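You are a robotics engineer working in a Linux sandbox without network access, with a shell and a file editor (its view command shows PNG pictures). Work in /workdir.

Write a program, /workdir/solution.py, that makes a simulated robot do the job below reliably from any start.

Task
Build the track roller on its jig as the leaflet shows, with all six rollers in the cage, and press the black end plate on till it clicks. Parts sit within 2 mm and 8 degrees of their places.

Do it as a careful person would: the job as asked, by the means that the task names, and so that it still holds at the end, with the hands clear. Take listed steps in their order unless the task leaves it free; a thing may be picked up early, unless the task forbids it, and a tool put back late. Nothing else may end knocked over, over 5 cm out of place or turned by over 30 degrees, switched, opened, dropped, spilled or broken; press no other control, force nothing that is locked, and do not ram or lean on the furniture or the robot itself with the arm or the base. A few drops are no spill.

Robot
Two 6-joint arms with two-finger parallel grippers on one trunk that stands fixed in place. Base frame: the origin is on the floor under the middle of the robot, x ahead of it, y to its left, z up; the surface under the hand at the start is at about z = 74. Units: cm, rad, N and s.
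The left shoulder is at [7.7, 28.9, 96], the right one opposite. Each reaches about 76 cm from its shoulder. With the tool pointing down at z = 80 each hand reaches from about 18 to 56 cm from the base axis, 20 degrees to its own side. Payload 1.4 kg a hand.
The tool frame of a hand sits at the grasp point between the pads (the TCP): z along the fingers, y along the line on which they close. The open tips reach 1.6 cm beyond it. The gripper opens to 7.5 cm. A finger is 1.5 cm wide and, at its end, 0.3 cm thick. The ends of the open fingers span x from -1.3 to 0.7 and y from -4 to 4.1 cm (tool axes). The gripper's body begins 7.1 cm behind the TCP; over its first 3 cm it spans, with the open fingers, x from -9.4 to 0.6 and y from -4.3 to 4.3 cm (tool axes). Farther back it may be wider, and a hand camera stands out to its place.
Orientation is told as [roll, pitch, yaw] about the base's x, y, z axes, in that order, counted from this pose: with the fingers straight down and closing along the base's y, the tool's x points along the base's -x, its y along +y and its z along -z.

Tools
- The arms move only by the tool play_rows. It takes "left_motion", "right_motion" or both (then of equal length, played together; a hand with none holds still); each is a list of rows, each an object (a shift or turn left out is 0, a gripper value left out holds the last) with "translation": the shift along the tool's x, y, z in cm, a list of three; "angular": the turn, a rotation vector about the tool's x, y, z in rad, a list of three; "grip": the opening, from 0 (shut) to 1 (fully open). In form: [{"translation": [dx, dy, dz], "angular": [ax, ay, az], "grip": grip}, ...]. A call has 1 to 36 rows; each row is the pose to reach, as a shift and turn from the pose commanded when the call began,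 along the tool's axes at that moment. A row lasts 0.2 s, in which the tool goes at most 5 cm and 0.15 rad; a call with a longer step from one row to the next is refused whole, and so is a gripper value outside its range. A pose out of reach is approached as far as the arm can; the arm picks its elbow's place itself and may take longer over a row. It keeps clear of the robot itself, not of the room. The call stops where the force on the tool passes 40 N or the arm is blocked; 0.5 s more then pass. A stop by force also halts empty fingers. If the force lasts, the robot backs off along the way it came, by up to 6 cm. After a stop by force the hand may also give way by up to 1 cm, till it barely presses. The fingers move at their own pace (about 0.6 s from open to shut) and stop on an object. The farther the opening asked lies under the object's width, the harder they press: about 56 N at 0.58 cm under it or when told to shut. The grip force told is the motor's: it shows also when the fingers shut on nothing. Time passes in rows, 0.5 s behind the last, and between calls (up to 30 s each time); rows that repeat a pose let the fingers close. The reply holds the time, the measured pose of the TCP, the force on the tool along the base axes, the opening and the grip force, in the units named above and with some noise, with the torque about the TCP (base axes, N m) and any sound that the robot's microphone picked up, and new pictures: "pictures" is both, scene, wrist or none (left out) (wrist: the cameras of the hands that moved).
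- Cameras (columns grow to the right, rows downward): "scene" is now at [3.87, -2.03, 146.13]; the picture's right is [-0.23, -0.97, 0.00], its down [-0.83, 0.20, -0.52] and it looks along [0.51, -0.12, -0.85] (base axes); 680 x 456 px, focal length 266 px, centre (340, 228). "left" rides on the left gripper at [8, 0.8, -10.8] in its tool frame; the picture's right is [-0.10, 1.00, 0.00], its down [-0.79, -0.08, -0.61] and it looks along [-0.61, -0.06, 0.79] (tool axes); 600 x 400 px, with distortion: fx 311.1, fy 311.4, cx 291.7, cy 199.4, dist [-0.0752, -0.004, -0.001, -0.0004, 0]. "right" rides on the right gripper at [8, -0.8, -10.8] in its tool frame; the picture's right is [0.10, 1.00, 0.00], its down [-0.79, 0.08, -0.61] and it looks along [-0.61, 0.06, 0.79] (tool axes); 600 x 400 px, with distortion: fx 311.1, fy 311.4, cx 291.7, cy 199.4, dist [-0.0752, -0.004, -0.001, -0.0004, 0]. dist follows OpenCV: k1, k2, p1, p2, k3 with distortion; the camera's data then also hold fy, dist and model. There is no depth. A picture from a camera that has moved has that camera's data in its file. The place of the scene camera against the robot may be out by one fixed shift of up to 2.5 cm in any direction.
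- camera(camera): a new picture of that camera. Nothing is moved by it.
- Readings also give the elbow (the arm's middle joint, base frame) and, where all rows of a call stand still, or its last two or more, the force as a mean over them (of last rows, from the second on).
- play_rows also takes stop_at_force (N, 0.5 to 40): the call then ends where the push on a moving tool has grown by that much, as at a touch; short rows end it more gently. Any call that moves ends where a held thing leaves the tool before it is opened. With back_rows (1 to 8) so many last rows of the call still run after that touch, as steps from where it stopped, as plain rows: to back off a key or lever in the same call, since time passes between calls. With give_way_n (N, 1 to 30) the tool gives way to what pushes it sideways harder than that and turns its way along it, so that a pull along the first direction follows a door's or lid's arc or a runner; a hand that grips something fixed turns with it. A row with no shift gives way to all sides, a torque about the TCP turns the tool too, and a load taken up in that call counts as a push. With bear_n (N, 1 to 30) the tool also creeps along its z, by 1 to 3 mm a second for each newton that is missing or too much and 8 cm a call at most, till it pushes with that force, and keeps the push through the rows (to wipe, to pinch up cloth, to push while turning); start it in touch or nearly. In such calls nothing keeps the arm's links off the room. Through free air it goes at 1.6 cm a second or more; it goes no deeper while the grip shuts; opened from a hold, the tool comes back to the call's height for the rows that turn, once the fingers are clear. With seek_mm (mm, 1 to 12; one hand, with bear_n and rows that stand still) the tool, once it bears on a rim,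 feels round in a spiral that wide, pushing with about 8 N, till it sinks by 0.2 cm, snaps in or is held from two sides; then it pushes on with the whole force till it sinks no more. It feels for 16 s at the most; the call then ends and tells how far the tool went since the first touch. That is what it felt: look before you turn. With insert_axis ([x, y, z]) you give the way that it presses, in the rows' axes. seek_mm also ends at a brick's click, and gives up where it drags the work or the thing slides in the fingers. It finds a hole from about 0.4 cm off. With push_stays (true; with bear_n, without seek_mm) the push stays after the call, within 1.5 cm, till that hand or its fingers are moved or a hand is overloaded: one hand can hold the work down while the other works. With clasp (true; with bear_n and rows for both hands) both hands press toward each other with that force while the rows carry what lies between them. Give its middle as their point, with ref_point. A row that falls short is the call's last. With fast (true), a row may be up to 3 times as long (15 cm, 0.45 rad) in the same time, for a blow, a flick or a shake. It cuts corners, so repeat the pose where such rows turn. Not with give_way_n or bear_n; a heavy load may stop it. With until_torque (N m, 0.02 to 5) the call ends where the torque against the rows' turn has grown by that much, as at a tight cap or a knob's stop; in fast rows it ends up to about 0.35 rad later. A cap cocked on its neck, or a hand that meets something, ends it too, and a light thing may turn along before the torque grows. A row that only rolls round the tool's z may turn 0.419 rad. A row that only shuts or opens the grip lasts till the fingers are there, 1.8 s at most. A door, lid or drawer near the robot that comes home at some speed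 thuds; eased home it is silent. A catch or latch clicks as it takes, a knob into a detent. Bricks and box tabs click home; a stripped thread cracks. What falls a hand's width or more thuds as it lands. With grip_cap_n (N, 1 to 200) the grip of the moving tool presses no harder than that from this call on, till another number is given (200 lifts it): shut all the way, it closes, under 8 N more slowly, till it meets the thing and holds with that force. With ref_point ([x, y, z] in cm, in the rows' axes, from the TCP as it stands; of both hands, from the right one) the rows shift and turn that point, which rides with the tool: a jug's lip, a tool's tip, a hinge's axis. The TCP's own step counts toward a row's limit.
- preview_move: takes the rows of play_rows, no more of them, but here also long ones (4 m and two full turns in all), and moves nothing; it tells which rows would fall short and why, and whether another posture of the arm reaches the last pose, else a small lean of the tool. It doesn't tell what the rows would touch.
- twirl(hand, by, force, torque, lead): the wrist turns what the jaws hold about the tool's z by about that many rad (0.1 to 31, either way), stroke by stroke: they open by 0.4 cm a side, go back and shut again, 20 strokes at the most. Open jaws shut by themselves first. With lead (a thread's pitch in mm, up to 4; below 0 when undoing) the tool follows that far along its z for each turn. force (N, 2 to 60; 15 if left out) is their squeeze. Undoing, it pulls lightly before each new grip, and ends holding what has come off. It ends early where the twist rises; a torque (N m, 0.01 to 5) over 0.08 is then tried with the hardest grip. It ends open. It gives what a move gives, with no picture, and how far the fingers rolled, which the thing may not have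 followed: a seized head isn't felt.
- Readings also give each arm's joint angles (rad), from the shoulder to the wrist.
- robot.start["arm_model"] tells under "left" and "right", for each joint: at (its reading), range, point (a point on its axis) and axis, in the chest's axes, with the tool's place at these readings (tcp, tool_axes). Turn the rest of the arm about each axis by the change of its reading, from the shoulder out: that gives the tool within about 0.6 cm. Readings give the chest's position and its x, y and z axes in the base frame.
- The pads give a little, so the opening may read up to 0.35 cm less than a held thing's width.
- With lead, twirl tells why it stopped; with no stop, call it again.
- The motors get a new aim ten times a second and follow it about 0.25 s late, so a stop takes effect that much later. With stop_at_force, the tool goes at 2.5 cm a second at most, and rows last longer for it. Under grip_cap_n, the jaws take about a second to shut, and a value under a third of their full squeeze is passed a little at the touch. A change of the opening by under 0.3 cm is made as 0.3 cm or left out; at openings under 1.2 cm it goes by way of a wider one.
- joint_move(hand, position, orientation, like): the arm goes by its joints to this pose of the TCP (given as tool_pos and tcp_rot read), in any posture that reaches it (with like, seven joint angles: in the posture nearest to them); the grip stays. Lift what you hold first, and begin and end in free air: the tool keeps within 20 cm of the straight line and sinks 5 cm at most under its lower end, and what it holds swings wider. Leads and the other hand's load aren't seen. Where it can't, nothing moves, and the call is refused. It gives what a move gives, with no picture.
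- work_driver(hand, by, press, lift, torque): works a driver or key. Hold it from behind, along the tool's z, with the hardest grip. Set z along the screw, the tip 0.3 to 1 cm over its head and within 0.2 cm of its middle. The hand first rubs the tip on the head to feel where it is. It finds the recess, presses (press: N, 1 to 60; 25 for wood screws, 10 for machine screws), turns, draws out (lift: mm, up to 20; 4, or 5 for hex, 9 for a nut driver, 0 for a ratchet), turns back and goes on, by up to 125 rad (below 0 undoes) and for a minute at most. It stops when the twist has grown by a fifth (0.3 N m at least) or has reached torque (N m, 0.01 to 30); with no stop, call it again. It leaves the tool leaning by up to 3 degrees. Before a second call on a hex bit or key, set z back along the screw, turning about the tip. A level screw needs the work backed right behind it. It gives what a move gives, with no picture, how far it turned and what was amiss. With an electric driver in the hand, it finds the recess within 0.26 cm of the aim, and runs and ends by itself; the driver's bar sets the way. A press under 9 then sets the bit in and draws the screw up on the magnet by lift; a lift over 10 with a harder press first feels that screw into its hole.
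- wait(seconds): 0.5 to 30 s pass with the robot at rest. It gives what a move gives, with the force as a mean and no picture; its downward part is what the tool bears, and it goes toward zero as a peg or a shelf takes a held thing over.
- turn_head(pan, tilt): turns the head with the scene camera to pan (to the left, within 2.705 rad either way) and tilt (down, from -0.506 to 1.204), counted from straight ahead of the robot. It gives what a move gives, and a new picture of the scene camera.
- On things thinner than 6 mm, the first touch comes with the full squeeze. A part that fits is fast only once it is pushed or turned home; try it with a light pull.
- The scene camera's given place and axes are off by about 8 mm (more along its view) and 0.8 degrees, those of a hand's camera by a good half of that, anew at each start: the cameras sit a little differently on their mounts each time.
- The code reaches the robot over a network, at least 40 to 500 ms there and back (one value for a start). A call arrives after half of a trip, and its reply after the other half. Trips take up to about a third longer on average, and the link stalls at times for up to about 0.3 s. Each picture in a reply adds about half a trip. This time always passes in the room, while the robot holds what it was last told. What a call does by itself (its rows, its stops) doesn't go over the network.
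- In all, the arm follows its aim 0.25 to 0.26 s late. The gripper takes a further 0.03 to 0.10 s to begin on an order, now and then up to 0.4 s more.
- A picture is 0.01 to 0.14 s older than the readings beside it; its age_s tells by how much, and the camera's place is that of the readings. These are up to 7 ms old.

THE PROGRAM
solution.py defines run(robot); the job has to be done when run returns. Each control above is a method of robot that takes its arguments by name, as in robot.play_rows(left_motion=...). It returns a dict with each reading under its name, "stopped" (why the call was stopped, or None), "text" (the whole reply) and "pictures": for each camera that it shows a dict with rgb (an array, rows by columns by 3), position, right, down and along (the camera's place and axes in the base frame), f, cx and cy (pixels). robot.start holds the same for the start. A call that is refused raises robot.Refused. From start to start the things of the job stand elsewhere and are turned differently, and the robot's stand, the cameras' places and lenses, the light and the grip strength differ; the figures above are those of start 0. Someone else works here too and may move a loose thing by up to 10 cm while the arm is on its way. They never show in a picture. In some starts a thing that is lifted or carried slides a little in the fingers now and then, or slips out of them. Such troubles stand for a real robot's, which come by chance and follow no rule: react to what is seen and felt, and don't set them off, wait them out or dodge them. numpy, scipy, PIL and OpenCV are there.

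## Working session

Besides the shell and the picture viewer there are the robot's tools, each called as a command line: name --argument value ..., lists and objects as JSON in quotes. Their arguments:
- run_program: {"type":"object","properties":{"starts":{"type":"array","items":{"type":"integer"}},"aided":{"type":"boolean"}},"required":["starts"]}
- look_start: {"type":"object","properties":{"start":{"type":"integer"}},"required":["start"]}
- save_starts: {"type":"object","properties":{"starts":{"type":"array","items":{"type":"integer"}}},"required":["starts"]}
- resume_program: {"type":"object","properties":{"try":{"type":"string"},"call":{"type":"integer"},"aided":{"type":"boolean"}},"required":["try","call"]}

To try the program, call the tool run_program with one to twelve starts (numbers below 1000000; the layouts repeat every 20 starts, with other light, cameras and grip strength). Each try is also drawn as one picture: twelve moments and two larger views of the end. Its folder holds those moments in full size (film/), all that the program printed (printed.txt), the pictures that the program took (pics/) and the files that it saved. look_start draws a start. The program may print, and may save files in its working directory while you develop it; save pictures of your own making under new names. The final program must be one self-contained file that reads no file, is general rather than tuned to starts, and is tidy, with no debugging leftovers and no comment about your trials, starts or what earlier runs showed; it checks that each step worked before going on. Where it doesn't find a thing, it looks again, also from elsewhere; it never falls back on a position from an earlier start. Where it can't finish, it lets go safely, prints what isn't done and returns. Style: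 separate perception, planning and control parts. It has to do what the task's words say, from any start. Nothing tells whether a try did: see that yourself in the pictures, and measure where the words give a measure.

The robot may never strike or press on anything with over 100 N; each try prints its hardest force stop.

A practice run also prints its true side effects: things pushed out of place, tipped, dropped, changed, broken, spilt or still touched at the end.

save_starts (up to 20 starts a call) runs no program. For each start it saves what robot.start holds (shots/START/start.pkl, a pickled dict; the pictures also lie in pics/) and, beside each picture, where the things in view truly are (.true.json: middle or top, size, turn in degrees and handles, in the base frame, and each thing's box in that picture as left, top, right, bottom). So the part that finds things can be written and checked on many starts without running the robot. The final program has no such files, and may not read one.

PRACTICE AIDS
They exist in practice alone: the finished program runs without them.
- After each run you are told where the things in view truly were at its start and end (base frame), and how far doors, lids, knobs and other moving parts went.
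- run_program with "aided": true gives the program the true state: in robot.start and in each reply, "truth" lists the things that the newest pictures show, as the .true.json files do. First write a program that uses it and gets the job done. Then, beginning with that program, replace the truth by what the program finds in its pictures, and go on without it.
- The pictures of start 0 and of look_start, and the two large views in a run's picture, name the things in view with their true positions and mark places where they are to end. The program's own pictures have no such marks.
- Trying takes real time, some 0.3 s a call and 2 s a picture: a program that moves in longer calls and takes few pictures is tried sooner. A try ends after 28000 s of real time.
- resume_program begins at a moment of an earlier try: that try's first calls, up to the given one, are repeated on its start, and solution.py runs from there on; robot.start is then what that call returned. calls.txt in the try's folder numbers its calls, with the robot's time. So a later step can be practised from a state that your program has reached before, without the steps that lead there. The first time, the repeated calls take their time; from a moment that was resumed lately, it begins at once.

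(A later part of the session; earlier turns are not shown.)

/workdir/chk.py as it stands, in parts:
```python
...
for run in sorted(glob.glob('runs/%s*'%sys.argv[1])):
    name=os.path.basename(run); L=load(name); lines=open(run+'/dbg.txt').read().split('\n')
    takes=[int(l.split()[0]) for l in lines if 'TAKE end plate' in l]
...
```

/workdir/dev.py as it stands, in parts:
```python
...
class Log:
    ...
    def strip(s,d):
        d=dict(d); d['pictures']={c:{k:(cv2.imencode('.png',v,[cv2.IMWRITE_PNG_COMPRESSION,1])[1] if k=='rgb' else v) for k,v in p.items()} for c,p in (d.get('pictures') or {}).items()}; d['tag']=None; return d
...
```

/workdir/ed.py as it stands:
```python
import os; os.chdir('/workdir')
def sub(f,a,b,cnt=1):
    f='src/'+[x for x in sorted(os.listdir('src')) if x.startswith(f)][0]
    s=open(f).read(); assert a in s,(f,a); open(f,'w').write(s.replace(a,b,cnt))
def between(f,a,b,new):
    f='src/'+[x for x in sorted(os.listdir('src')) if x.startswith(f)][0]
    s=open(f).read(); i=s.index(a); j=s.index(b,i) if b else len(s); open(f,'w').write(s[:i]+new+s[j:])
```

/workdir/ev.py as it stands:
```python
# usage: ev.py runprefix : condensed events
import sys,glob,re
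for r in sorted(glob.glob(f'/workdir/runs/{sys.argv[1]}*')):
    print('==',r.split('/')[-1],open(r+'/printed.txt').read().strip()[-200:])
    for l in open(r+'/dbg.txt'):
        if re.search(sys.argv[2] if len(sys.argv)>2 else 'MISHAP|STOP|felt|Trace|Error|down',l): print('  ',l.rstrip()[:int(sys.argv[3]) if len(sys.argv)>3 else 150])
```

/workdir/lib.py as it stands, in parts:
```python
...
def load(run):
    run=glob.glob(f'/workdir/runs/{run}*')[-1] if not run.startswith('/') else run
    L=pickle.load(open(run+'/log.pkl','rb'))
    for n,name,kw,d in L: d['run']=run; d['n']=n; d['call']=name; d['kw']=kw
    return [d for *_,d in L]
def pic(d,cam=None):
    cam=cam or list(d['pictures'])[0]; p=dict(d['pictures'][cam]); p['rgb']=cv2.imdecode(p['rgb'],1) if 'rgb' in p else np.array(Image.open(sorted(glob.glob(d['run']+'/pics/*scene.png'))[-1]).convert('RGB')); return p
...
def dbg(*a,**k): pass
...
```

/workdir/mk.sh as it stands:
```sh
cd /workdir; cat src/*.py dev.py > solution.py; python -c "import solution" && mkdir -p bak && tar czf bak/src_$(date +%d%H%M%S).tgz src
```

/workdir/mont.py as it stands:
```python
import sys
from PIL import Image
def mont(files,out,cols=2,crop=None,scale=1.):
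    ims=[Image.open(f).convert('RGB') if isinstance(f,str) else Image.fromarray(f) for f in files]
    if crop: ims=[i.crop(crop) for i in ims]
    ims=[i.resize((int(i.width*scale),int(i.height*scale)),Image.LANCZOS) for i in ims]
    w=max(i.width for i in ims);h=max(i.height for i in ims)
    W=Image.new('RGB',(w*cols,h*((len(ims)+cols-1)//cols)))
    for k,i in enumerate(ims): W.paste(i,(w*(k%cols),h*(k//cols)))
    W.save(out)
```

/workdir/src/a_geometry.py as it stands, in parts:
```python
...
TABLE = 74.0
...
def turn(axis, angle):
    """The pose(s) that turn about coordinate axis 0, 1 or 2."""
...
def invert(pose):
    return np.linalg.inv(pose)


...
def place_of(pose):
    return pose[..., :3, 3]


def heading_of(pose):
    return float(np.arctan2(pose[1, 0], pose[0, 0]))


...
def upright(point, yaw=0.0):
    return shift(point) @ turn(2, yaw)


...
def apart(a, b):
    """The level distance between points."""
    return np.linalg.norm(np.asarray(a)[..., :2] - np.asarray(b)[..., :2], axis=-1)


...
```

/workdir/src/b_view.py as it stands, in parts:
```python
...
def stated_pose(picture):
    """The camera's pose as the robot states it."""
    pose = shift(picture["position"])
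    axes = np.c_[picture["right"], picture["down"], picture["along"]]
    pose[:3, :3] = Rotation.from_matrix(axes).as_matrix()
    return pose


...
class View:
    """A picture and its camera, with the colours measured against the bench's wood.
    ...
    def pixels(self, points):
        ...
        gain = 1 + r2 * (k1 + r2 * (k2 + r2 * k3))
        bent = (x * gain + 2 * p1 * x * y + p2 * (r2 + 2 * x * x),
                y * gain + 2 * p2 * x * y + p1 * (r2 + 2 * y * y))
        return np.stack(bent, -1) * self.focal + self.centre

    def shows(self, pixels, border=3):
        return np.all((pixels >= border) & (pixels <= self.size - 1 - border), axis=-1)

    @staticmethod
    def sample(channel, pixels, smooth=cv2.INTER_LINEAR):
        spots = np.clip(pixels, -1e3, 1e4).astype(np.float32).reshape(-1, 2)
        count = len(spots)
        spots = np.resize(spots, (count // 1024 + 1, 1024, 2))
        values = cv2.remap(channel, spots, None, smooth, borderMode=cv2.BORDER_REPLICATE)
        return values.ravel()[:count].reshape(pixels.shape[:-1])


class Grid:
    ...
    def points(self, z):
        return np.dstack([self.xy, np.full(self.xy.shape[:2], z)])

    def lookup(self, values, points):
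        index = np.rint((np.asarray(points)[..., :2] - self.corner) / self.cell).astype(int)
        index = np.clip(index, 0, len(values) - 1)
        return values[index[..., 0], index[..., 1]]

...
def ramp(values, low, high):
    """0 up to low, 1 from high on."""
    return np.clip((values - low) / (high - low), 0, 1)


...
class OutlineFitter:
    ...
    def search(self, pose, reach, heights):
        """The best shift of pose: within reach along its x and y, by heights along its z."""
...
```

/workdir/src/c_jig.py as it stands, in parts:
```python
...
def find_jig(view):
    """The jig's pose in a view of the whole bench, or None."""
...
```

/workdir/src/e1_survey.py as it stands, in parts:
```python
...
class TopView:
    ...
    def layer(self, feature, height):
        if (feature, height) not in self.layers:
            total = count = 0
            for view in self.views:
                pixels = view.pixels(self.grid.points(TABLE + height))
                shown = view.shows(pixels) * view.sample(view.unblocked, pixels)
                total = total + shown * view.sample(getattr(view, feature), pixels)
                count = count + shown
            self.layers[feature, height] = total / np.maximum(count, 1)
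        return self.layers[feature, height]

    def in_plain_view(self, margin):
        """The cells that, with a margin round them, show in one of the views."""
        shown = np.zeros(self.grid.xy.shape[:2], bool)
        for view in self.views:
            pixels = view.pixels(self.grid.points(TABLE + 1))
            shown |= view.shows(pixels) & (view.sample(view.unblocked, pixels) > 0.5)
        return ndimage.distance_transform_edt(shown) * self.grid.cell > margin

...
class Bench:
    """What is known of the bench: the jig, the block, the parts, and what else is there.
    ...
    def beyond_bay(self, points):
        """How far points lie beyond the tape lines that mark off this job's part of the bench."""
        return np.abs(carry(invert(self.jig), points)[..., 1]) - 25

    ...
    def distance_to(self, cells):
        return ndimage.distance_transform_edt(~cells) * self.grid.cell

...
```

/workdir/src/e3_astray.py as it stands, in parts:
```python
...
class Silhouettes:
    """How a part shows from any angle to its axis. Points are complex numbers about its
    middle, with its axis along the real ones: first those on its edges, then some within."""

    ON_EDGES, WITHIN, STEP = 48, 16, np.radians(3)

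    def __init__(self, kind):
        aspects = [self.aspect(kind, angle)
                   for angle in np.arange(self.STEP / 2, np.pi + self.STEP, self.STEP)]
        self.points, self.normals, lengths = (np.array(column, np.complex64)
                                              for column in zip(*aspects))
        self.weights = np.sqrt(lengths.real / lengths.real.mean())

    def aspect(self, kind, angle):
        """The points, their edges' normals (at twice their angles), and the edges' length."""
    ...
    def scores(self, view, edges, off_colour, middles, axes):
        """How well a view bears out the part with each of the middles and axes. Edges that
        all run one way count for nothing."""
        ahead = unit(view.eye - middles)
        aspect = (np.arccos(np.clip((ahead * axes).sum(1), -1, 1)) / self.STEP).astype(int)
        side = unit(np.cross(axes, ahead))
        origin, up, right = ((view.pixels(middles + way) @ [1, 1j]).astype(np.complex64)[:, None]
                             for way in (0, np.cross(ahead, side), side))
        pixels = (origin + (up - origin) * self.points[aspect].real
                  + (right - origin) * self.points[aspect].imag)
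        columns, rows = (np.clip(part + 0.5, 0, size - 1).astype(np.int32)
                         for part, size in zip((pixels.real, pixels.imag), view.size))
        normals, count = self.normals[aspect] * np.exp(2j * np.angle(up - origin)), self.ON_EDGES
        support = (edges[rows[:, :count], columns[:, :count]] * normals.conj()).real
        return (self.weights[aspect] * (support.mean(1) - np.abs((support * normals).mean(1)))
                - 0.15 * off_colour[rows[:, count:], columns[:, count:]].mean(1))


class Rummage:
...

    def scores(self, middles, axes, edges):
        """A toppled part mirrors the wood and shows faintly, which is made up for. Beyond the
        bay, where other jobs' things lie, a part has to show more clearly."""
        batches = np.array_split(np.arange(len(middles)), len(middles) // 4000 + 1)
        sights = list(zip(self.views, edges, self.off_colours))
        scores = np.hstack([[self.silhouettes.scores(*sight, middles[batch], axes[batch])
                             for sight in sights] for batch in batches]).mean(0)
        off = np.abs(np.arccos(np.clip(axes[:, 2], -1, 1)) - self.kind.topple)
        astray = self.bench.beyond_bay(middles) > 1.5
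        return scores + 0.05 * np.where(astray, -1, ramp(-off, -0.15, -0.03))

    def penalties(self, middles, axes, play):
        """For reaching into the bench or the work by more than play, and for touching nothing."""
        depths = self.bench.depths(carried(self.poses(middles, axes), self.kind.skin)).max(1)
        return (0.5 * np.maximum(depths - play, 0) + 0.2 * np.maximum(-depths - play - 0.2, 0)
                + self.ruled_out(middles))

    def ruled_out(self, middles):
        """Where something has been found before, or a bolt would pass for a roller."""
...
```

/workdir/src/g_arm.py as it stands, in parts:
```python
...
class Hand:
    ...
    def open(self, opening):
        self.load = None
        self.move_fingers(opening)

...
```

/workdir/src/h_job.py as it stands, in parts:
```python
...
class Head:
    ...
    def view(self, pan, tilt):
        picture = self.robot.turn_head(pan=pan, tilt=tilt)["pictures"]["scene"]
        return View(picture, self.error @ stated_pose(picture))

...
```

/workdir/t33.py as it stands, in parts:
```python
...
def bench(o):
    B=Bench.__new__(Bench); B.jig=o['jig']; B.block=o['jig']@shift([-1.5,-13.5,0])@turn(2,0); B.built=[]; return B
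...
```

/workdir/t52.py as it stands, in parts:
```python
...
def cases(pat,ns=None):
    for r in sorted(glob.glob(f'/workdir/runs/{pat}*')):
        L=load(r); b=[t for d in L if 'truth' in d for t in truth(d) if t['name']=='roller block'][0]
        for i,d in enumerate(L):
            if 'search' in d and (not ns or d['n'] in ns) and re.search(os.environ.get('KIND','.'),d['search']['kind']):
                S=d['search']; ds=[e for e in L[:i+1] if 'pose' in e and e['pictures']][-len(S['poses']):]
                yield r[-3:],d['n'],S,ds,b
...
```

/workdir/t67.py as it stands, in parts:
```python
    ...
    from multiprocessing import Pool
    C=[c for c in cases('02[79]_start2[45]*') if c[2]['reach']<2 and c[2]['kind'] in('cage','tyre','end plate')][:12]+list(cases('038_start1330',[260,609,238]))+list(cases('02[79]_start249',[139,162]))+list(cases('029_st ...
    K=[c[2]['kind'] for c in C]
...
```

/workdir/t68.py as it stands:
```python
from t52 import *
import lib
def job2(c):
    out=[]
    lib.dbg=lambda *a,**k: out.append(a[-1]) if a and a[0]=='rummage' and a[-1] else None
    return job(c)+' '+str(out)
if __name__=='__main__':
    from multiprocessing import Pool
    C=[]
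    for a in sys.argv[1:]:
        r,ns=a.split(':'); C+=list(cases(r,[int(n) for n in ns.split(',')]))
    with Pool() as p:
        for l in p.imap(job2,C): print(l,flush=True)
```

```bash
cd /workdir; python - <<'E'
from ed import *
between('e3','    def scores(self, middles, axes, edges):','    def penalties(','''    def scores(self, middles, axes, edges):
        """The mean score in the views that show the spot, of which there should be two."""
        batches = np.array_split(np.arange(len(middles)), len(middles) // 4000 + 1)
        sights = list(zip(self.views, edges, self.off_colours))
        scores = np.hstack([[self.silhouettes.scores(*sight, middles[batch], axes[batch])
                             for sight in sights] for batch in batches])
        shown = np.array([view.has_clear(view.pixels(middles)) for view in self.views])
        gains = ((scores + Silhouettes.COLOUR) * shown).sum(0) / np.maximum(shown.sum(0), 2)
        return gains - Silhouettes.COLOUR + self.allowances(middles, axes)

    def allowances(self, middles, axes):
        """A toppled part mirrors the wood and shows faintly, which is made up for. Beyond the
        bay, where other jobs' things lie, a part has to show more clearly."""
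        off = np.abs(np.arccos(np.clip(axes[:, 2], -1, 1)) - self.kind.topple)
        toppled = ramp(-off, -0.15, -0.03) * (apart(middles, self.bench.axis) > 4)
        return 0.05 * np.where(self.bench.beyond_bay(middles) > 1.5, -1, toppled)

''')
sub('e3','    ON_EDGES, WITHIN, STEP = 48, 16, np.radians(3)\n','    ON_EDGES, WITHIN, STEP = 48, 16, np.radians(3)\n    COLOUR = 0.15\n')
sub('e3','- 0.15 * off_colour[','- self.COLOUR * off_colour[')
sub('e3','''        all run one way count for nothing."""''','''        all run one way count for nothing, and the wrong colour takes off up to COLOUR."""''')
sub('b_','''    @staticmethod
    def sample(''','''    def has_clear(self, pixels):
        """1 at the pixels that lie in the picture and that no blocker covers."""
        return self.shows(pixels) * self.sample(self.unblocked, pixels)

    @staticmethod
    def sample(''')
sub('e1','shown = view.shows(pixels) * view.sample(view.unblocked, pixels)','shown = view.has_clear(pixels)')
sub('e1','''            pixels = view.pixels(self.grid.points(TABLE + 1))
            shown |= view.shows(pixels) & (view.sample(view.unblocked, pixels) > 0.5)''','''            shown |= view.has_clear(view.pixels(self.grid.points(TABLE + 1))) > 0.5''')
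E
cat > t69.py <<'E'
from t68 import *
if __name__=='__main__':
    from multiprocessing import Pool
    C=[c for c in cases('029_start2[45]*')]
    C=[c for c in C if c[2]['reach']>2][:26]+[c for c in C if c[2]['reach']<2][:14]+list(cases('038_start1330',[238]))+list(cases('039_start1401',[631]))+list(cases('039_start1405',[115]))
    with Pool() as p:
        for c,l in zip(C,p.imap(job2,C)):
            old=[x.split('rummage')[1].strip() for x in open(c[3][0]['run']+'/dbg.txt') if x.startswith('%d rummage'%c[1])]
            print(l,' OLD',old[0].replace(c[2]['kind'],''),flush=True)
E
K=2 python t69.py > t69.txt 2>&1; cut -c1-190 t69.txt
```

```text
240 115 inner race 11 21s 0.31 [0.1 6.8 2.2] e0.1 t11/12 []  OLD  0.31 [0.1 6.8 2.3] 10.79
240 298 cage 11 19s 0.27 [10.7  6.1  0.9] e0.1 t6/0 []  OLD  0.19 [10.6 5.9 1.2] 4.28
240 391 tyre 11 18s 0.30 [-0.6  1.1  4.3] e0.1 t32/31 []  OLD  0.30 [-0.6 1.0 4.3] 31.92
240 519 roller 7 34s 0.06 [2.6 4.  2.2] e12.2 t36/90 | 0.06 [ 2.6 -4.3  2.6] e13.2 t27/90 []  OLD  0.06 [2.6 4.0 2.2] 37.01
240 801 roller 7 18s 0.08 [ 0.4 -1.6  5.5] e0.1 t27/30 []  OLD  0.10 [0.4 -1.6 5.6] 27.52
240 974 end plate 11 17s 0.57 [ 1.4 -6.   1.1] e0.1 t19/19 []  OLD  0.57 [1.5 -6.0 1.1] 20.77
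245 113 inner race 11 45s 0.20 [ 0.9 -7.6  1.6] e0.1 t119/119 ['end plate']  OLD  0.24 [7.4 -1.0 2.1] 7.16
245 231 cage 11 19s 0.39 [-5.2 -6.5  1.5] e0.1 t160/160 []  OLD  0.40 [-5.2 -6.5 1.4] 159.83
245 432 roller 7 15s 0.18 [-18.2  -4.7   0.8] e0.2 t84/90 []  OLD  0.17 [-18.2 -4.8 0.8] 84.51
245 564 roller 7 47s 0.11 [-0.9  6.5  1. ] e5.9 t37/180 | 0.10 [-3.2  3.3  1.9] e4.1 t48/0 ['end plate']  OLD  0.08 [-2.3 -0.1 4.7] 57.11
245 631 roller 7 33s 0.14 [ 6.1 -7.6  0.5] e0.1 t81/90 ['end plate']  OLD  0.12 [6.8 -1.3 1.1] 52.47
245 689 roller 7 14s 0.14 [ 6.1 -7.6  0.8] e0.2 t78/90 []  OLD  0.09 [6.7 -1.4 1.1] 53.34
245 744 roller 7 49s 0.14 [1.3 1.8 4.2] e0.7 t31/180 | 0.14 [ 6.2 -7.5  0.5] e0.1 t83/90 ['end plate']  OLD  0.13 [6.9 -1.5 0.9] 49.62
245 984 roller 7 17s 0.36 [ 1.9 -2.7  1.8] e0.1 t8/180 []  OLD  0.36 [1.9 -2.7 1.8] 8.48
245 1548 roller 7 21s 0.20 [ 2.  -2.7  1.7] e0.2 t11/180 []  OLD  0.20 [2.0 -2.7 1.7] 11.31
245 2135 roller 7 15s 0.19 [ 1.9 -2.6  1.7] e0.2 t2/180 []  OLD  0.18 [1.8 -2.6 1.7] 3.71
246 114 inner race 11 20s 0.29 [ 2.9 -0.2  3.9] e0.1 t45/45 []  OLD  0.30 [2.9 -0.2 3.9] 44.73
246 227 cage 11 18s 0.27 [11.1  1.6  1. ] e0.1 t5/0 []  OLD  0.21 [11.2 1.4 0.9] 5.26
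246 307 tyre 11 17s 0.33 [-0.6 -0.3  4.4] e0.2 t23/23 []  OLD  0.34 [-0.6 -0.3 4.4] 22.43
246 615 end plate 11 19s 0.43 [-4.8 -2.7  1.2] e0.2 t21/23 []  OLD  0.43 [-4.8 -2.7 1.2] 21.80
255 120 inner race 11 20s 0.43 [6.2 0.2 2.3] e0.1 t10/12 []  OLD  0.44 [6.2 0.2 2.3] 10.13
255 361 cage 11 16s 0.34 [-3.9 -9.7  2.1] e0.1 t8/0 []  OLD  0.25 [-3.9 -9.7 2.2] 5.92
255 445 tyre 11 18s 0.35 [-0.3  1.2  4.4] e0.2 t30/31 []  OLD  0.35 [-0.3 1.1 4.3] 30.79
255 954 roller 7 17s 0.32 [-4.4  6.8  1. ] e0.1 t4/180 []  OLD  0.33 [-4.4 6.8 1.0] 2.61
255 1086 roller 7 17s 0.19 [-1.6  0.5  4.7] e0.1 t41/47 []  OLD  0.19 [-1.6 0.5 4.7] 37.83
255 1146 roller 7 17s 0.16 [-1.5  0.7  4.7] e0.1 t36/43 []  OLD  0.16 [-1.5 0.7 4.7] 36.50
240 132 inner race 1.2 19s 0.44 [0.1 6.8 2.2] e0.1 t13/12 []  OLD  0.44 [0.1 6.8 2.2] 12.56
240 408 tyre 1.2 14s 0.28 [-0.5  0.9  4.1] e0.3 t30/31 []  OLD  0.28 [-0.5 1.0 4.1] 29.86
240 536 roller 1.2 17s 0.03 [2.6 4.5 2.6] e12.4 t33/90 []  OLD  0.03 [2.6 4.5 2.6] 33.12
240 553 roller 1.2 17s 0.03 [-0.7  0.5  6.2] e10.2 t46/90 []  OLD  0.03 [-0.7 0.5 6.2] 46.15
240 818 roller 1.2 16s 0.22 [ 0.4 -1.5  5.5] e0.1 t28/30 []  OLD  0.22 [0.4 -1.5 5.5] 27.53
240 991 end plate 1.2 16s 0.61 [ 1.4 -5.9  1.1] e0.1 t18/19 []  OLD  0.61 [1.4 -5.9 1.1] 17.98
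245 134 inner race 1.2 18s 0.16 [ 1.  -7.7  1.6] e0.1 t121/119 []  OLD  0.11 [1.0 -7.7 1.6] 121.61
245 249 cage 1.2 17s 0.45 [-5.2 -6.5  1.6] e0.1 t160/160 []  OLD  0.45 [-5.2 -6.5 1.6] 160.04
245 581 roller 1.2 18s 0.07 [-2.4 -0.1  4.7] e1.2 t55/0 []  OLD  0.07 [-2.4 -0.1 4.7] 54.62
245 598 roller 1.2 41s -0.89 [ 6.8 -1.3  1.2] e6.2 t42/90 ['end plate']  OLD  0.11 [6.7 -1.4 1.0] 50.99
245 651 roller 1.2 37s -0.88 [ 6.8 -1.3  1.1] e6.3 t51/90 ['end plate']  OLD  0.13 [6.8 -1.3 1.1] 51.11
245 709 roller 1.2 40s -0.86 [ 6.7 -1.2  1.1] e6.3 t53/90 ['end plate']  OLD  0.13 [6.7 -1.2 1.2] 51.93
245 765 roller 1.2 42s -0.86 [ 6.9 -1.4  1. ] e6.1 t52/90 ['end plate']  OLD  0.13 [6.9 -1.5 1.0] 50.57
245 787 roller 1.2 40s -0.89 [ 6.9 -1.5  1. ] e6.1 t46/90 ['end plate']  OLD  0.11 [6.9 -1.5 1.0] 47.45
330 238 inner race 11 23s 0.16 [-8.9  6.   1.5] e0.2 t122/119 []  OLD  0.11 [0.0 0.1 2.5] 0.18
401 631 cage 11 37s 0.01 [ -5.7 -11.1   3.8] e24.3 t92/96 | -0.02 [-15.5   8.    2.4] e2.8 t91/96 []  OLD  -0.02 [-15.6 8.5 2.6] 54.39
405 115 inner race 11 50s 0.09 [-0.   0.1  2.5] e12.1 t0/119 | 0.07 [-11.    1.    1.9] e1.1 t116/119 ['end plate']  OLD  0.16 [5.8 -1.3 2.9] 42.62
```

```bash
cd /workdir; sh mk.sh; cat src/*.py dev.py dev_topple.py > solution.py; python -c "import solution"
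```

```text
(no output)
```

run_program --starts '[1405,1409,1412,1415,1417,1418]' --aided true

```text
start 1405: the program ran to its end; ended at 3540 s after 1066 calls; force stops 0; side effects: none; picture: runs/040_start1405/film.png
truly, at the start (base frame, cm): flanged inner race middle [29.8, 15.5, 75.8], turned 60.0 degrees; brass cage middle [51.2, 12.9, 74.9], turned 57.0 degrees; steel tyre middle [39.9, 27.2, 75.2], turned -58.0 degrees; bearing roller middle [26.6, -2.7, 75.0], turned 120.0 degrees; bearing roller middle [26.1, 7.1, 75.0], turned -175.0 degrees; bearing roller middle [59.1, -4.8, 75.0], turned 134.0 degrees; bearing roller middle [57.8, -10.6, 75.0], turned -77.0 degrees; bearing roller middle [50.5, -4.8, 75.0], turned -139.0 degrees; bearing roller middle [41.1, 17.6, 75.0], turned 157.0 degrees; black end plate middle [51.0, 2.3, 74.4], turned 7.0 degrees; green hose plug middle [33.9, 38.9, 74.7], turned -180.0 degrees; red steel type middle [44.9, -29.7, 77.0], turned 0.0 degrees; blue hose plug middle [42.9, 36.4, 74.7], turned -180.0 degrees; blue steel type middle [44.9, -56.3, 77.0], turned 0.0 degrees; green steel type middle [44.9, -25.3, 77.0], turned -90.0 degrees; white steel type middle [49.7, -29.7, 77.0], turned -180.0 degrees
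truly, at the end (base frame, cm): flanged inner race middle [43.8, 3.5, 77.8], turned -165.0 degrees; steel tyre middle [43.9, 3.5, 77.7], turned 43.0 degrees; black end plate middle [43.8, 3.5, 79.3], turned -42.0 degrees; green hose plug middle [33.9, 38.9, 74.7], turned -180.0 degrees; red hose plug middle [38.4, 51.9, 74.7], turned -180.0 degrees; blue steel type middle [44.9, -56.3, 77.0], turned 0.0 degrees; orange steel type middle [44.9, -60.7, 77.0], turned -90.0 degrees; blue hose plug middle [42.9, 36.4, 74.7], turned -180.0 degrees; yellow hose plug middle [47.4, 49.9, 74.7], turned -180.0 degrees; red steel type middle [44.9, -29.7, 77.0], turned 0.0 degrees; type block middle [47.3, -58.5, 75.1], turned -90.0 degrees; yellow steel type middle [49.7, -56.3, 77.0], turned -90.0 degrees; green steel type middle [44.9, -25.3, 77.0], turned -90.0 degrees; white steel type middle [49.7, -29.7, 77.0], turned -180.0 degrees; type block middle [47.3, -27.5, 75.1], turned -90.0 degrees; brass wedge middle [55.8, -48.0, 77.2], turned -90.0 degrees
The track roller is built.

start 1409: the program ran to its end; ended at 1711 s after 585 calls; force stops 0; side effects: none; picture: runs/040_start1409/film.png
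truly, at the start (base frame, cm): flanged inner race middle [52.8, 0.4, 75.8], turned 129.0 degrees; brass cage middle [49.6, -15.6, 74.9], turned 103.0 degrees; steel tyre middle [38.5, 20.7, 75.2], turned -88.0 degrees; bearing roller middle [30.0, -3.4, 75.0], turned -131.0 degrees; bearing roller middle [29.8, -8.2, 75.0], turned 82.0 degrees; bearing roller middle [39.0, 11.6, 75.0], turned 146.0 degrees; bearing roller middle [42.9, 8.8, 75.0], turned 87.0 degrees; bearing roller middle [40.9, 5.1, 75.0], turned -150.0 degrees; bearing roller middle [24.2, -11.8, 75.0], turned -11.0 degrees; black end plate middle [24.1, -1.8, 74.4], turned -117.0 degrees; roller block middle [37.3, -15.0, 74.6], turned -90.0 degrees; green steel type middle [39.9, -30.3, 77.0], turned -90.0 degrees; purple steel type middle [44.7, -30.3, 77.0], turned -90.0 degrees; red steel type middle [39.9, -34.7, 77.0], turned 0.0 degrees; type block middle [42.3, -32.5, 75.1], turned -90.0 degrees; blue hose plug middle [37.9, 31.4, 74.7], turned -180.0 degrees
truly, at the end (base frame, cm): flanged inner race middle [38.8, -1.5, 77.8], turned 139.0 degrees; steel tyre middle [38.8, -1.4, 77.7], turned -66.0 degrees; black end plate middle [38.8, -1.5, 79.3], turned -17.0 degrees; red hose plug middle [33.4, 46.9, 74.7], turned -180.0 degrees; green hose plug middle [28.9, 33.9, 74.7], turned -180.0 degrees; red steel type middle [39.9, -34.7, 77.0], turned 0.0 degrees; blue steel type middle [39.9, -61.3, 77.0], turned 0.0 degrees; green steel type middle [39.9, -30.3, 77.0], turned -90.0 degrees; yellow hose plug middle [42.4, 44.9, 74.7], turned -180.0 degrees; white steel type middle [44.7, -34.7, 77.0], turned -180.0 degrees; blue hose plug middle [37.9, 31.4, 74.7], turned -180.0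 degrees; orange steel type middle [39.9, -65.7, 77.0], turned -90.0 degrees; type block middle [42.3, -32.5, 75.1], turned -90.0 degrees; yellow steel type middle [44.7, -61.3, 77.0], turned -90.0 degrees; purple steel type middle [44.7, -30.3, 77.0], turned -90.0 degrees; type block middle [42.3, -63.5, 75.1], turned -90.0 degrees
The track roller is built.

start 1412: the program ran to its end; ended at 2933 s after 806 calls; force stops 0; side effects: none; picture: runs/040_start1412/film.png
truly, at the start (base frame, cm): flanged inner race middle [23.1, 27.4, 75.8], turned 24.0 degrees; brass cage middle [33.5, 21.0, 74.9], turned 107.0 degrees; steel tyre middle [33.4, 32.8, 75.2], turned 135.0 degrees; bearing roller middle [23.1, 18.5, 75.0], turned -96.0 degrees; bearing roller middle [38.7, 19.8, 75.0], turned 130.0 degrees; bearing roller middle [42.8, 9.7, 75.0], turned 101.0 degrees; bearing roller middle [41.2, 1.6, 75.0], turned 1.0 degrees; bearing roller middle [35.6, 11.8, 75.8], turned 55.0 degrees; bearing roller middle [46.3, -0.3, 75.0], turned -100.0 degrees; black end plate middle [18.7, -2.0, 74.4], turned -68.0 degrees; red steel type middle [34.9, -24.7, 77.0], turned 0.0 degrees; blue hose plug middle [32.9, 41.4, 74.7], turned -180.0 degrees; blue steel type middle [34.9, -51.3, 77.0], turned 0.0 degrees; white steel type middle [39.7, -24.7, 77.0], turned -180.0 degrees; brass wedge middle [45.8, -43.0, 77.2], turned -90.0 degrees; yellow steel type middle [39.7, -51.3, 77.0], turned -90.0 degrees
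truly, at the end (base frame, cm): flanged inner race middle [43.0, -4.8, 75.6], turned 65.0 degrees; brass cage middle [33.5, 21.0, 74.9], turned 107.0 degrees; steel tyre middle [33.4, 32.8, 75.2], turned 135.0 degrees; bearing roller middle [23.1, 18.5, 75.0], turned -96.0 degrees; bearing roller middle [38.7, 19.8, 75.0], turned 130.0 degrees; bearing roller middle [42.8, 9.7, 75.0], turned 101.0 degrees; bearing roller middle [41.2, 1.6, 75.0], turned 1.0 degrees; bearing roller middle [42.8, 27.0, 75.0], turned 23.0 degrees; bearing roller middle [46.3, -0.3, 75.0], turned -100.0 degrees; black end plate middle [18.7, -2.0, 74.4], turned -68.0 degrees; green hose plug middle [23.9, 43.9, 74.7], turned -180.0 degrees; blue steel type middle [34.9, -51.3, 77.0], turned 0.0 degrees; red hose plug middle [28.4, 56.9, 74.7], turned -180.0 degrees; orange steel type middle [34.9, -55.7, 77.0], turned -90.0 degrees; blue hose plug middle [32.9, 41.4, 74.7], turned -180.0 degrees; yellow steel type middle [39.7, -51.3, 77.0], turned -90.0 degrees
Not done: the inner race is out of reach; not fitted: 1 x inner race, 1 x cage, 1 x tyre, 6 x roller, 1 x end plate.

start 1415: the program ran to its end; ended at 3059 s after 924 calls; force stops 0; side effects: none; picture: runs/040_start1415/film.png
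truly, at the start (base frame, cm): flanged inner race middle [31.8, 4.1, 75.8], turned -149.0 degrees; brass cage middle [30.9, 35.7, 74.9], turned 47.0 degrees; steel tyre middle [46.5, 24.4, 75.2], turned 59.0 degrees; bearing roller middle [56.3, -3.5, 75.0], turned -5.0 degrees; bearing roller middle [32.6, -11.4, 75.0], turned -136.0 degrees; bearing roller middle [38.0, 1.7, 75.0], turned 34.0 degrees; bearing roller middle [51.6, 17.5, 75.0], turned 53.0 degrees; bearing roller middle [34.4, 11.1, 75.0], turned 114.0 degrees; bearing roller middle [55.2, 2.8, 75.0], turned -111.0 degrees; black end plate middle [54.4, 10.6, 74.4], turned -43.0 degrees; roller block middle [42.3, -5.0, 74.6], turned -90.0 degrees; blue hose plug middle [42.9, 41.4, 74.7], turned -180.0 degrees; green hose plug middle [33.9, 43.9, 74.7], turned -180.0 degrees; green steel type middle [44.9, -20.3, 77.0], turned -90.0 degrees; red steel type middle [44.9, -24.7, 77.0], turned 0.0 degrees; purple steel type middle [49.7, -20.3, 77.0], turned -90.0 degrees
truly, at the end (base frame, cm): flanged inner race middle [27.6, -0.1, 75.6], turned -26.0 degrees; brass cage middle [30.9, 35.7, 74.9], turned 47.0 degrees; steel tyre middle [42.6, 27.9, 75.2], turned 59.0 degrees; bearing roller middle [56.3, -3.5, 75.0], turned -5.0 degrees; black end plate middle [54.4, 10.6, 74.4], turned -43.0 degrees; green hose plug middle [33.9, 43.9, 74.7], turned -180.0 degrees; red hose plug middle [38.4, 56.9, 74.7], turned -180.0 degrees; blue hose plug middle [42.9, 41.4, 74.7], turned -180.0 degrees; blue steel type middle [44.9, -51.3, 77.0], turned 0.0 degrees; orange steel type middle [44.9, -55.7, 77.0], turned -90.0 degrees; yellow hose plug middle [47.4, 54.9, 74.7], turned -180.0 degrees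; type block middle [47.3, -53.5, 75.1], turned -90.0 degrees; yellow steel type middle [49.7, -51.3, 77.0], turned -90.0 degrees; red steel type middle [44.9, -24.7, 77.0], turned 0.0 degrees
Not done: the inner race is out of reach; not fitted: 1 x inner race, 1 x cage, 1 x tyre, 6 x roller, 1 x end plate.

start 1417: the program ran to its end; ended at 2758 s after 887 calls; force stops 0; side effects: none; picture: runs/040_start1417/film.png
truly, at the start (base frame, cm): flanged inner race middle [45.9, 18.7, 75.8], turned -10.0 degrees; brass cage middle [40.5, -13.8, 74.9], turned -120.0 degrees; steel tyre middle [57.4, 10.8, 75.2], turned -57.0 degrees; bearing roller middle [33.2, -9.8, 75.0], turned 89.0 degrees; bearing roller middle [45.7, -20.5, 75.0], turned -162.0 degrees; bearing roller middle [53.6, -13.4, 75.0], turned -125.0 degrees; bearing roller middle [37.0, 11.1, 75.0], turned 168.0 degrees; bearing roller middle [33.9, 3.9, 75.0], turned 67.0 degrees; bearing roller middle [33.7, -0.9, 75.0], turned -76.0 degrees; black end plate middle [28.7, 7.0, 74.4], turned -75.0 degrees; blue hose plug middle [18.8, 27.8, 74.7], turned -135.0 degrees; roller block middle [51.1, -5.4, 74.6], turned -45.0 degrees; leaflet middle [61.1, 30.6, 87.3], turned -41.0 degrees; green steel type middle [63.8, -14.4, 77.0], turned -45.0 degrees
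truly, at the end (base frame, cm): flanged inner race middle [42.6, 5.2, 77.8], turned -23.0 degrees; steel tyre middle [42.6, 5.1, 77.7], turned -68.0 degrees; black end plate middle [42.6, 5.2, 79.3], turned -143.0 degrees; hose chart middle [27.0, 65.9, 87.3], turned -45.0 degrees; blue hose plug middle [18.8, 27.8, 74.7], turned -135.0 degrees
The track roller is built.

start 1418: the program ran to its end; ended at 4096 s after 1302 calls; force stops 0; side effects: none; picture: runs/040_start1418/film.png
truly, at the start (base frame, cm): flanged inner race middle [29.3, 15.2, 75.8], turned -143.0 degrees; brass cage middle [47.6, -13.2, 74.9], turned -177.0 degrees; steel tyre middle [53.3, 7.5, 75.2], turned -68.0 degrees; bearing roller middle [31.9, 1.8, 75.0], turned 25.0 degrees; bearing roller middle [24.3, -16.5, 75.0], turned 168.0 degrees; bearing roller middle [31.4, -13.1, 75.0], turned 141.0 degrees; bearing roller middle [48.6, -3.0, 75.0], turned -90.0 degrees; bearing roller middle [31.2, -28.0, 75.0], turned 69.0 degrees; bearing roller middle [30.7, -6.4, 75.0], turned 14.0 degrees; black end plate middle [53.3, -21.4, 74.4], turned 168.0 degrees; blue hose plug middle [37.9, 26.4, 74.7], turned -180.0 degrees; green hose plug middle [28.9, 28.9, 74.7], turned -180.0 degrees; roller block middle [37.3, -20.0, 74.6], turned -90.0 degrees; green steel type middle [39.9, -35.3, 77.0], turned -90.0 degrees; purple steel type middle [44.7, -35.3, 77.0], turned -90.0 degrees; red steel type middle [39.9, -39.7, 77.0], turned 0.0 degrees
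truly, at the end (base frame, cm): flanged inner race middle [26.2, -22.7, 75.8], turned 4.0 degrees; brass cage middle [47.6, -13.2, 74.9], turned -177.0 degrees; steel tyre middle [45.4, 12.9, 75.2], turned -58.0 degrees; bearing roller middle [31.9, 1.8, 75.0], turned 25.0 degrees; bearing roller middle [24.3, -16.5, 75.0], turned 168.0 degrees; bearing roller middle [31.4, -13.1, 75.0], turned 141.0 degrees; bearing roller middle [48.6, -3.0, 75.0], turned -90.0 degrees; bearing roller middle [31.2, -28.0, 75.0], turned 69.0 degrees; bearing roller middle [30.7, -6.4, 75.0], turned 14.0 degrees; black end plate middle [53.3, -21.4, 74.4], turned 168.0 degrees; red hose plug middle [33.4, 41.9, 74.7], turned -180.0 degrees; green hose plug middle [28.9, 28.9, 74.7], turned -180.0 degrees; red steel type middle [39.9, -39.7, 77.0], turned 0.0 degrees; green steel type middle [39.9, -35.3, 77.0], turned -90.0 degrees; yellow hose plug middle [42.4, 39.9, 74.7], turned -180.0 degrees; white steel type middle [44.7, -39.7, 77.0], turned -180.0 degrees
Not done: a step keeps on failing; not fitted: 1 x inner race, 1 x cage, 1 x tyre, 6 x roller, 1 x end plate.
```

```bash
cd /workdir; python ev.py 040 'DROP|TOPPLE|MISHAP|STOP|rummage.* (0\.[1-9])|RESCUE|unload|SHOVE|Trace|Error' 100 | awk '/^==/{n=0} n++<26'
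```

```text
== 040_start1405 The track roller is built.
   82 DROPPED inner race [25.4 -5.7 83.8] [-19.4 -9.2 9.8] 82.60
   87 MISHAP test drop
   117 rummage inner race 0.23 [7.0 -1.3 2.1] 9.16 end plate
   139 rummage inner race 0.28 [7.2 -1.2 2.1] 2.87 end plate
   328 rummage inner race 0.22 [7.0 -1.4 2.0] 6.27 end plate
   328 rummage inner race 0.12 [-0.0 -0.1 2.5] 1.03 None
   349 rummage inner race 0.33 [7.2 -1.4 2.0] 6.40 end plate
   365 rummage inner race 0.12 [-0.1 -0.0 2.5] 0.47 None
   386 rummage inner race 0.17 [-15.5 -8.1 1.6] 118.15 None
   396 RESCUE inner race left shut 5.12 [0.0 0.7 -1.7]
   401   unload 39.89 [31.3 23.9 77.3]
   486 STOPPED stopped in row 18 (left hand): the held thing left the tool; the commanded pose is now t
   486 MISHAP the tyre left the fingers
   509 rummage tyre 0.35 [2.7 28.2 1.2] 1.82 None
   631 MISHAP the tyre doesn't go in
   635   unload 0.77 [29.6 14.4 75.7]
== 040_start1409 The track roller is built.
   105 DROPPED inner race [30.6 10.3 80.5] [-8.8 9.7 6.5] 82.20
   110 MISHAP test drop
   139 rummage inner race 0.13 [-0.1 0.0 2.5] 0.10 None
   161 rummage inner race 0.14 [-7.1 12.3 1.4] 118.89 None
   169 RESCUE inner race left shut 5.10 [0.1 -0.4 0.5]
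   175   unload 41.30 [26.3 13.2 77.2]
   230 NO TOPPLE
   468 STOPPED stopped in row 8 (right hand): the held thing left the tool; the commanded pose is now t
   468 MISHAP the roller left the fingers
   489 rummage roller 0.30 [-11.0 -6.2 0.9] 2.46 None
== 040_start1412 Not done: the inner race is out of reach; not fitted: 1 x inner race, 1 x cage, 1 x tyre, 6 x roller, 1 x end plate.
   102 DROPPED inner race [42.7 -8.7 80.3] [10.7 -15.7 6.3] 81.90
   107 MISHAP test drop
   138 rummage inner race 0.11 [-0.0 -0.1 2.5] 0.43 None
   275 rummage inner race 0.10 [-0.0 0.1 2.5] 0.25 None
   297 rummage inner race 0.20 [-15.0 -9.1 3.2] 37.57 end plate
   297 rummage inner race 0.11 [-0.0 -0.1 2.5] 0.65 None
   318 rummage inner race 0.36 [-14.9 -10.4 2.2] 10.64 end plate
   336 rummage inner race 0.11 [21.2 5.2 1.6] 119.28 None
   352 rummage inner race 0.12 [21.7 7.0 1.8] 117.61 None
   352 MISHAP the inner race is out of reach
   373 rummage inner race 0.14 [21.5 7.3 1.6] 120.29 None
   390 rummage inner race 0.16 [21.6 7.4 1.6] 119.17 None
   390 MISHAP the inner race is out of reach
   411 rummage inner race 0.15 [30.1 4.1 1.9] 119.24 None
   427 rummage inner race 0.14 [21.5 6.1 1.5] 119.25 None
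   443 rummage inner race 0.14 [21.4 6.9 1.9] 117.74 None
   443 MISHAP the inner race is out of reach
   464 rummage inner race 0.20 [26.2 -3.4 1.7] 117.66 None
   481 rummage inner race 0.15 [30.5 5.0 1.6] 119.34 None
   498 rummage inner race 0.15 [21.3 5.1 1.6] 121.05 None
   514 rummage inner race 0.14 [23.5 5.4 1.4] 119.12 None
   514 MISHAP the inner race is out of reach
   536 rummage inner race 0.16 [26.2 16.8 1.5] 119.47 None
   552 rummage inner race 0.15 [21.6 16.1 1.5] 118.39 None
   568 rummage inner race 0.14 [22.3 14.6 1.7] 118.10 None
== 040_start1415 Not done: the inner race is out of reach; not fitted: 1 x inner race, 1 x cage, 1 x tyre, 6 x roller, 1 x end plate.
   85 DROPPED inner race [27.0 -0.7 82.7] [-17.4 -10.4 8.7] 81.89
   90 MISHAP test drop
   120 rummage inner race 0.26 [10.4 2.0 2.0] 8.74 end plate
   142 rummage inner race 0.30 [10.6 2.1 2.1] 4.96 end plate
   142 rummage inner race -0.01 [8.8 0.2 2.0] 117.47 None
   330 rummage inner race 0.25 [10.6 2.1 2.1] 4.53 end plate
   330 rummage inner race 0.09 [-0.1 0.1 2.5] 1.57 None
   351 rummage inner race 0.29 [10.6 2.1 2.0] 5.66 end plate
   368 rummage inner race 0.08 [-0.1 0.1 2.6] 0.72 None
   389 rummage inner race 0.33 [10.4 2.1 2.2] 5.61 end plate
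   407 rummage inner race 0.09 [0.1 0.1 2.5] 1.46 None
   423 rummage inner race 0.12 [23.2 -2.9 1.6] 118.69 None
   423 MISHAP the inner race is out of reach
   444 rummage inner race 0.23 [30.9 -11.5 1.7] 119.35 None
   466 rummage inner race 0.14 [30.0 -11.6 1.7] 120.82 None
   466 MISHAP the inner race is out of reach
   488 rummage inner race 0.13 [30.3 -5.4 2.0] 119.02 None
   507 rummage inner race 0.14 [29.9 -13.2 1.5] 118.10 None
   525 rummage inner race 0.15 [28.4 -13.4 1.5] 121.30 None
   525 MISHAP the inner race is out of reach
   548 rummage inner race 0.14 [30.2 -11.7 1.5] 118.94 None
   566 rummage inner race 0.11 [28.1 -13.0 1.6] 119.16 None
   566 MISHAP the inner race is out of reach
   591 rummage inner race 0.15 [28.2 -4.9 2.0] 120.66 None
   609 rummage inner race 0.11 [30.2 -5.4 1.9] 120.77 None
== 040_start1417 The track roller is built.
   87 DROPPED inner race [44.3 24.8 82.9] [1.4 20.6 8.9] 83.00
   92 MISHAP test drop
   122 rummage inner race 0.10 [-0.1 0.1 2.5] 0.51 None
   127 rummage inner race 0.18 [-11.9 1.8 3.2] 51.76 end plate
   127 rummage inner race 0.10 [-11.5 2.7 3.2] 58.10 None
   144 rummage inner race 0.35 [-14.0 1.7 2.0] 1.72 end plate
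   144 rummage inner race -0.00 [-10.0 0.4 2.0] 117.09 None
   286 rummage inner race 0.09 [-0.1 0.1 2.5] 0.09 None
   290 rummage inner race 0.17 [-11.9 1.7 3.1] 53.27 end plate
   308 rummage inner race 0.34 [-13.9 1.7 2.0] 2.41 end plate
   308 rummage inner race 0.02 [-10.1 0.4 1.7] 119.52 None
   324 rummage inner race 0.19 [-12.5 2.4 2.8] 26.88 end plate
   342 rummage inner race 0.35 [-13.9 1.7 1.9] 1.44 end plate
   375 rummage inner race 0.19 [15.1 6.6 1.5] 118.45 tyre
   375 rummage inner race 0.06 [0.1 0.2 3.7] 6.29 None
   392 rummage inner race 0.09 [-0.0 0.1 2.5] 0.34 None
   409 rummage inner race 0.20 [0.0 18.5 1.5] 117.68 None
   420 RESCUE inner race right shut 5.08 [0.6 1.4 6.7]
   425   unload 30.78 [39.9 -7.4 77.1]
   783 DROPPED end plate [40.1 25.0 82.7] [-2.8 20.8 8.7] 82.65
   788 MISHAP test drop
   818 rummage end plate 0.05 [0.1 0.1 5.4] 173.00 None
   836 rummage end plate 0.05 [-0.3 0.4 5.2] 175.84 None
== 040_start1418 Not done: a step keeps on failing; not fitted: 1 x inner race, 1 x cage, 1 x tyre, 6 x roller, 1 x end plate.
   83 DROPPED inner race [39.9 8.5 82.9] [0.9 15.2 8.9] 82.30
   88 MISHAP test drop
   117 rummage inner race 0.08 [-0.1 0.1 2.5] 1.46 None
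   319 rummage inner race 0.10 [23.8 0.7 2.0] 117.68 None
   319 MISHAP the inner race is out of reach
   341 rummage inner race 0.16 [24.2 -5.6 1.9] 119.62 None
   357 rummage inner race 0.13 [24.7 -4.9 1.5] 121.02 None
   367 RESCUE inner race right shut 0.00 [5.3 -1.8 8.1]
   369 MISHAP the fingers missed the inner race
   390 rummage inner race 0.16 [26.1 -4.3 1.5] 119.37 None
   406 rummage inner race 0.17 [26.3 -0.2 2.0] 120.08 None
   422 rummage inner race 0.15 [26.3 -0.5 1.9] 120.66 None
   422 MISHAP the inner race is out of reach
   444 rummage inner race 0.15 [25.7 -5.2 1.7] 118.50 None
   461 rummage inner race 0.12 [25.8 -4.8 1.7] 120.18 None
   461 MISHAP the inner race is out of reach
   482 rummage inner race 0.17 [26.0 -4.6 1.6] 119.95 None
   498 rummage inner race 0.16 [25.7 -5.0 1.9] 118.42 None
   498 MISHAP the inner race is out of reach
   519 rummage inner race 0.17 [26.0 -4.5 1.5] 120.73 None
   535 rummage inner race 0.16 [25.9 -4.3 1.6] 119.93 None
   535 rummage inner race 0.17 [26.6 -0.3 1.9] 119.65 None
   551 rummage inner race 0.15 [26.1 -0.2 2.0] 121.71 None
   551 MISHAP the inner race is out of reach
   573 rummage inner race 0.15 [25.7 -5.2 1.8] 118.02 None
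```

```bash
cd /workdir; cat > t70.py <<'E'
from lib import *
import re
for run in ('040_start1412','040_start1415','040_start1418'):
    L=load(run); head=[d for d in L if d['call']=='turn_head'][0]; p=pic(head); v=View(p,stated_pose(p)); seen=find_jig(v)
    seen = seen @ turn(2, np.pi * (seen[0, 0] < 0)); jig = upright(np.r_[place_of(seen)[:2], TABLE], heading_of(seen)); v.pose=jig@invert(seen)@v.pose
    B=Bench(v,jig); D=B.distance_to(B.scenery); out=[]
    for l in open(L[0]['run']+'/dbg.txt'):
        m=re.search(r'rummage inner race (\S+) \[(\S+) (\S+) (\S+)\] (\S+) None',l)
        if m and float(m[1])>0.09 and float(m[5])>60:
            P=B.axis+[float(m[k]) for k in (2,3,4)]; out.append((m[1],m[2],m[3],round(float(B.grid.lookup(D,P)),1)))
    print(run,[x for x in out if x[3]>0],len(out), 'edge',[round(float(B.grid.lookup(D,B.axis+x*X)),1) for x in (16,18,20,22)])
E
python t70.py; python ev.py 040_start1418 'MISHAP|rummage.* (0\.[1-9])|RESCUE|unload|SHOVE' 100 | tail -12;  python ev.py 040_start1405 '^(6[012][0-9]|63[0-5]) ' 120 | grep -v ' jig ' | tail -32
```

```text
040_start1412 [] 26 edge [1.6, 0.0, 0.0, 0.0]
040_start1415 [] 26 edge [5.1, 3.1, 1.2, 0.0]
040_start1418 [('0.12', '-23.6', '2.1', 44.8), ('0.11', '-23.4', '-3.1', 44.8), ('0.11', '-23.8', '-3.9', 45.2), ('0.12', '-23.3', '-9.5', 44.8), ('0.11', '-24.0', '5.0', 43.8), ('0.10', '-23.7', '0.0', 44.9), ('0.16', '-1.1', '14.4', 20.1)] 31 edge [5.4, 3.4, 1.4, 0.0]
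   967 rummage inner race 0.12 [-23.6 2.1 1.6] 117.38 None
   1003 rummage inner race 0.11 [-23.4 -3.1 2.0] 118.04 None
   1007 MISHAP the right arm was stopped: out of reach
   1029 rummage inner race 0.11 [-23.8 -3.9 1.5] 119.29 None
   1047 rummage inner race 0.12 [-23.3 -9.5 2.0] 117.40 None
   1066 rummage inner race 0.11 [-24.0 5.0 1.4] 119.17 None
   1082 rummage inner race 0.10 [-23.7 0.0 1.7] 119.34 None
   1099 rummage inner race 0.08 [-23.7 0.8 1.5] 120.53 None
   1260 rummage inner race 0.11 [-0.1 -0.1 2.5] 1.06 None
   1282 rummage inner race 0.16 [-1.1 14.4 1.6] 118.64 None
   1292 RESCUE inner race right shut 5.12 [-1.2 -0.1 0.8]
   1297   unload 31.08 [26.4 -23.6 76.9]
== 040_start1405 The track roller is built.
   605 load 0.42 0.94 [-0.0 0.0 -0.0 0.0 -0.0 -0.0] 0.25
   605   off [-1.6 -1.9 22.8]
   609 load 0.45 0.94 [0.1 0.0 0.1 0.0 -0.2 -0.0] 0.25
   609   off [0.4 0.7 26.5]
   611 load 0.43 0.94 [0.1 0.0 -0.0 -0.0 -0.1 0.0] 0.25
   611   off [-0.4 0.1 27.4]
   612   in 1.40 [-1.4 0.7 -2.0] [-0.70 -1.10 -1.00]
   613   in 0.00 [-0.8 0.4 7.2] [-1.00 -0.40 4.60]
   617 load 0.44 0.94 [-0.1 0.1 -0.0 0.0 0.0 0.0] 0.25
   617   off [-2.1 -4.4 25.4]
   620 load 0.46 0.94 [0.0 0.0 -0.1 0.0 0.0 0.0] 0.25
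   620   off [-0.6 -0.1 25.8]
   624 load 0.42 0.94 [-0.0 -0.0 -0.1 0.0 0.0 -0.0] 0.25
   624   off [-0.8 -0.4 23.4]
   628 load 0.46 0.94 [0.1 -0.0 -0.0 -0.0 -0.1 0.0] 0.25
   628   off [0.3 0.4 27.7]
   629   in 1.40 [0.2 -0.0 0.5] [-0.10 0.20 -1.40]
   630   in 0.00 [0.2 -0.2 7.3] [-0.20 0.60 4.10]
   631 MISHAP the tyre doesn't go in
   635   unload 0.77 [29.6 14.4 75.7]
```

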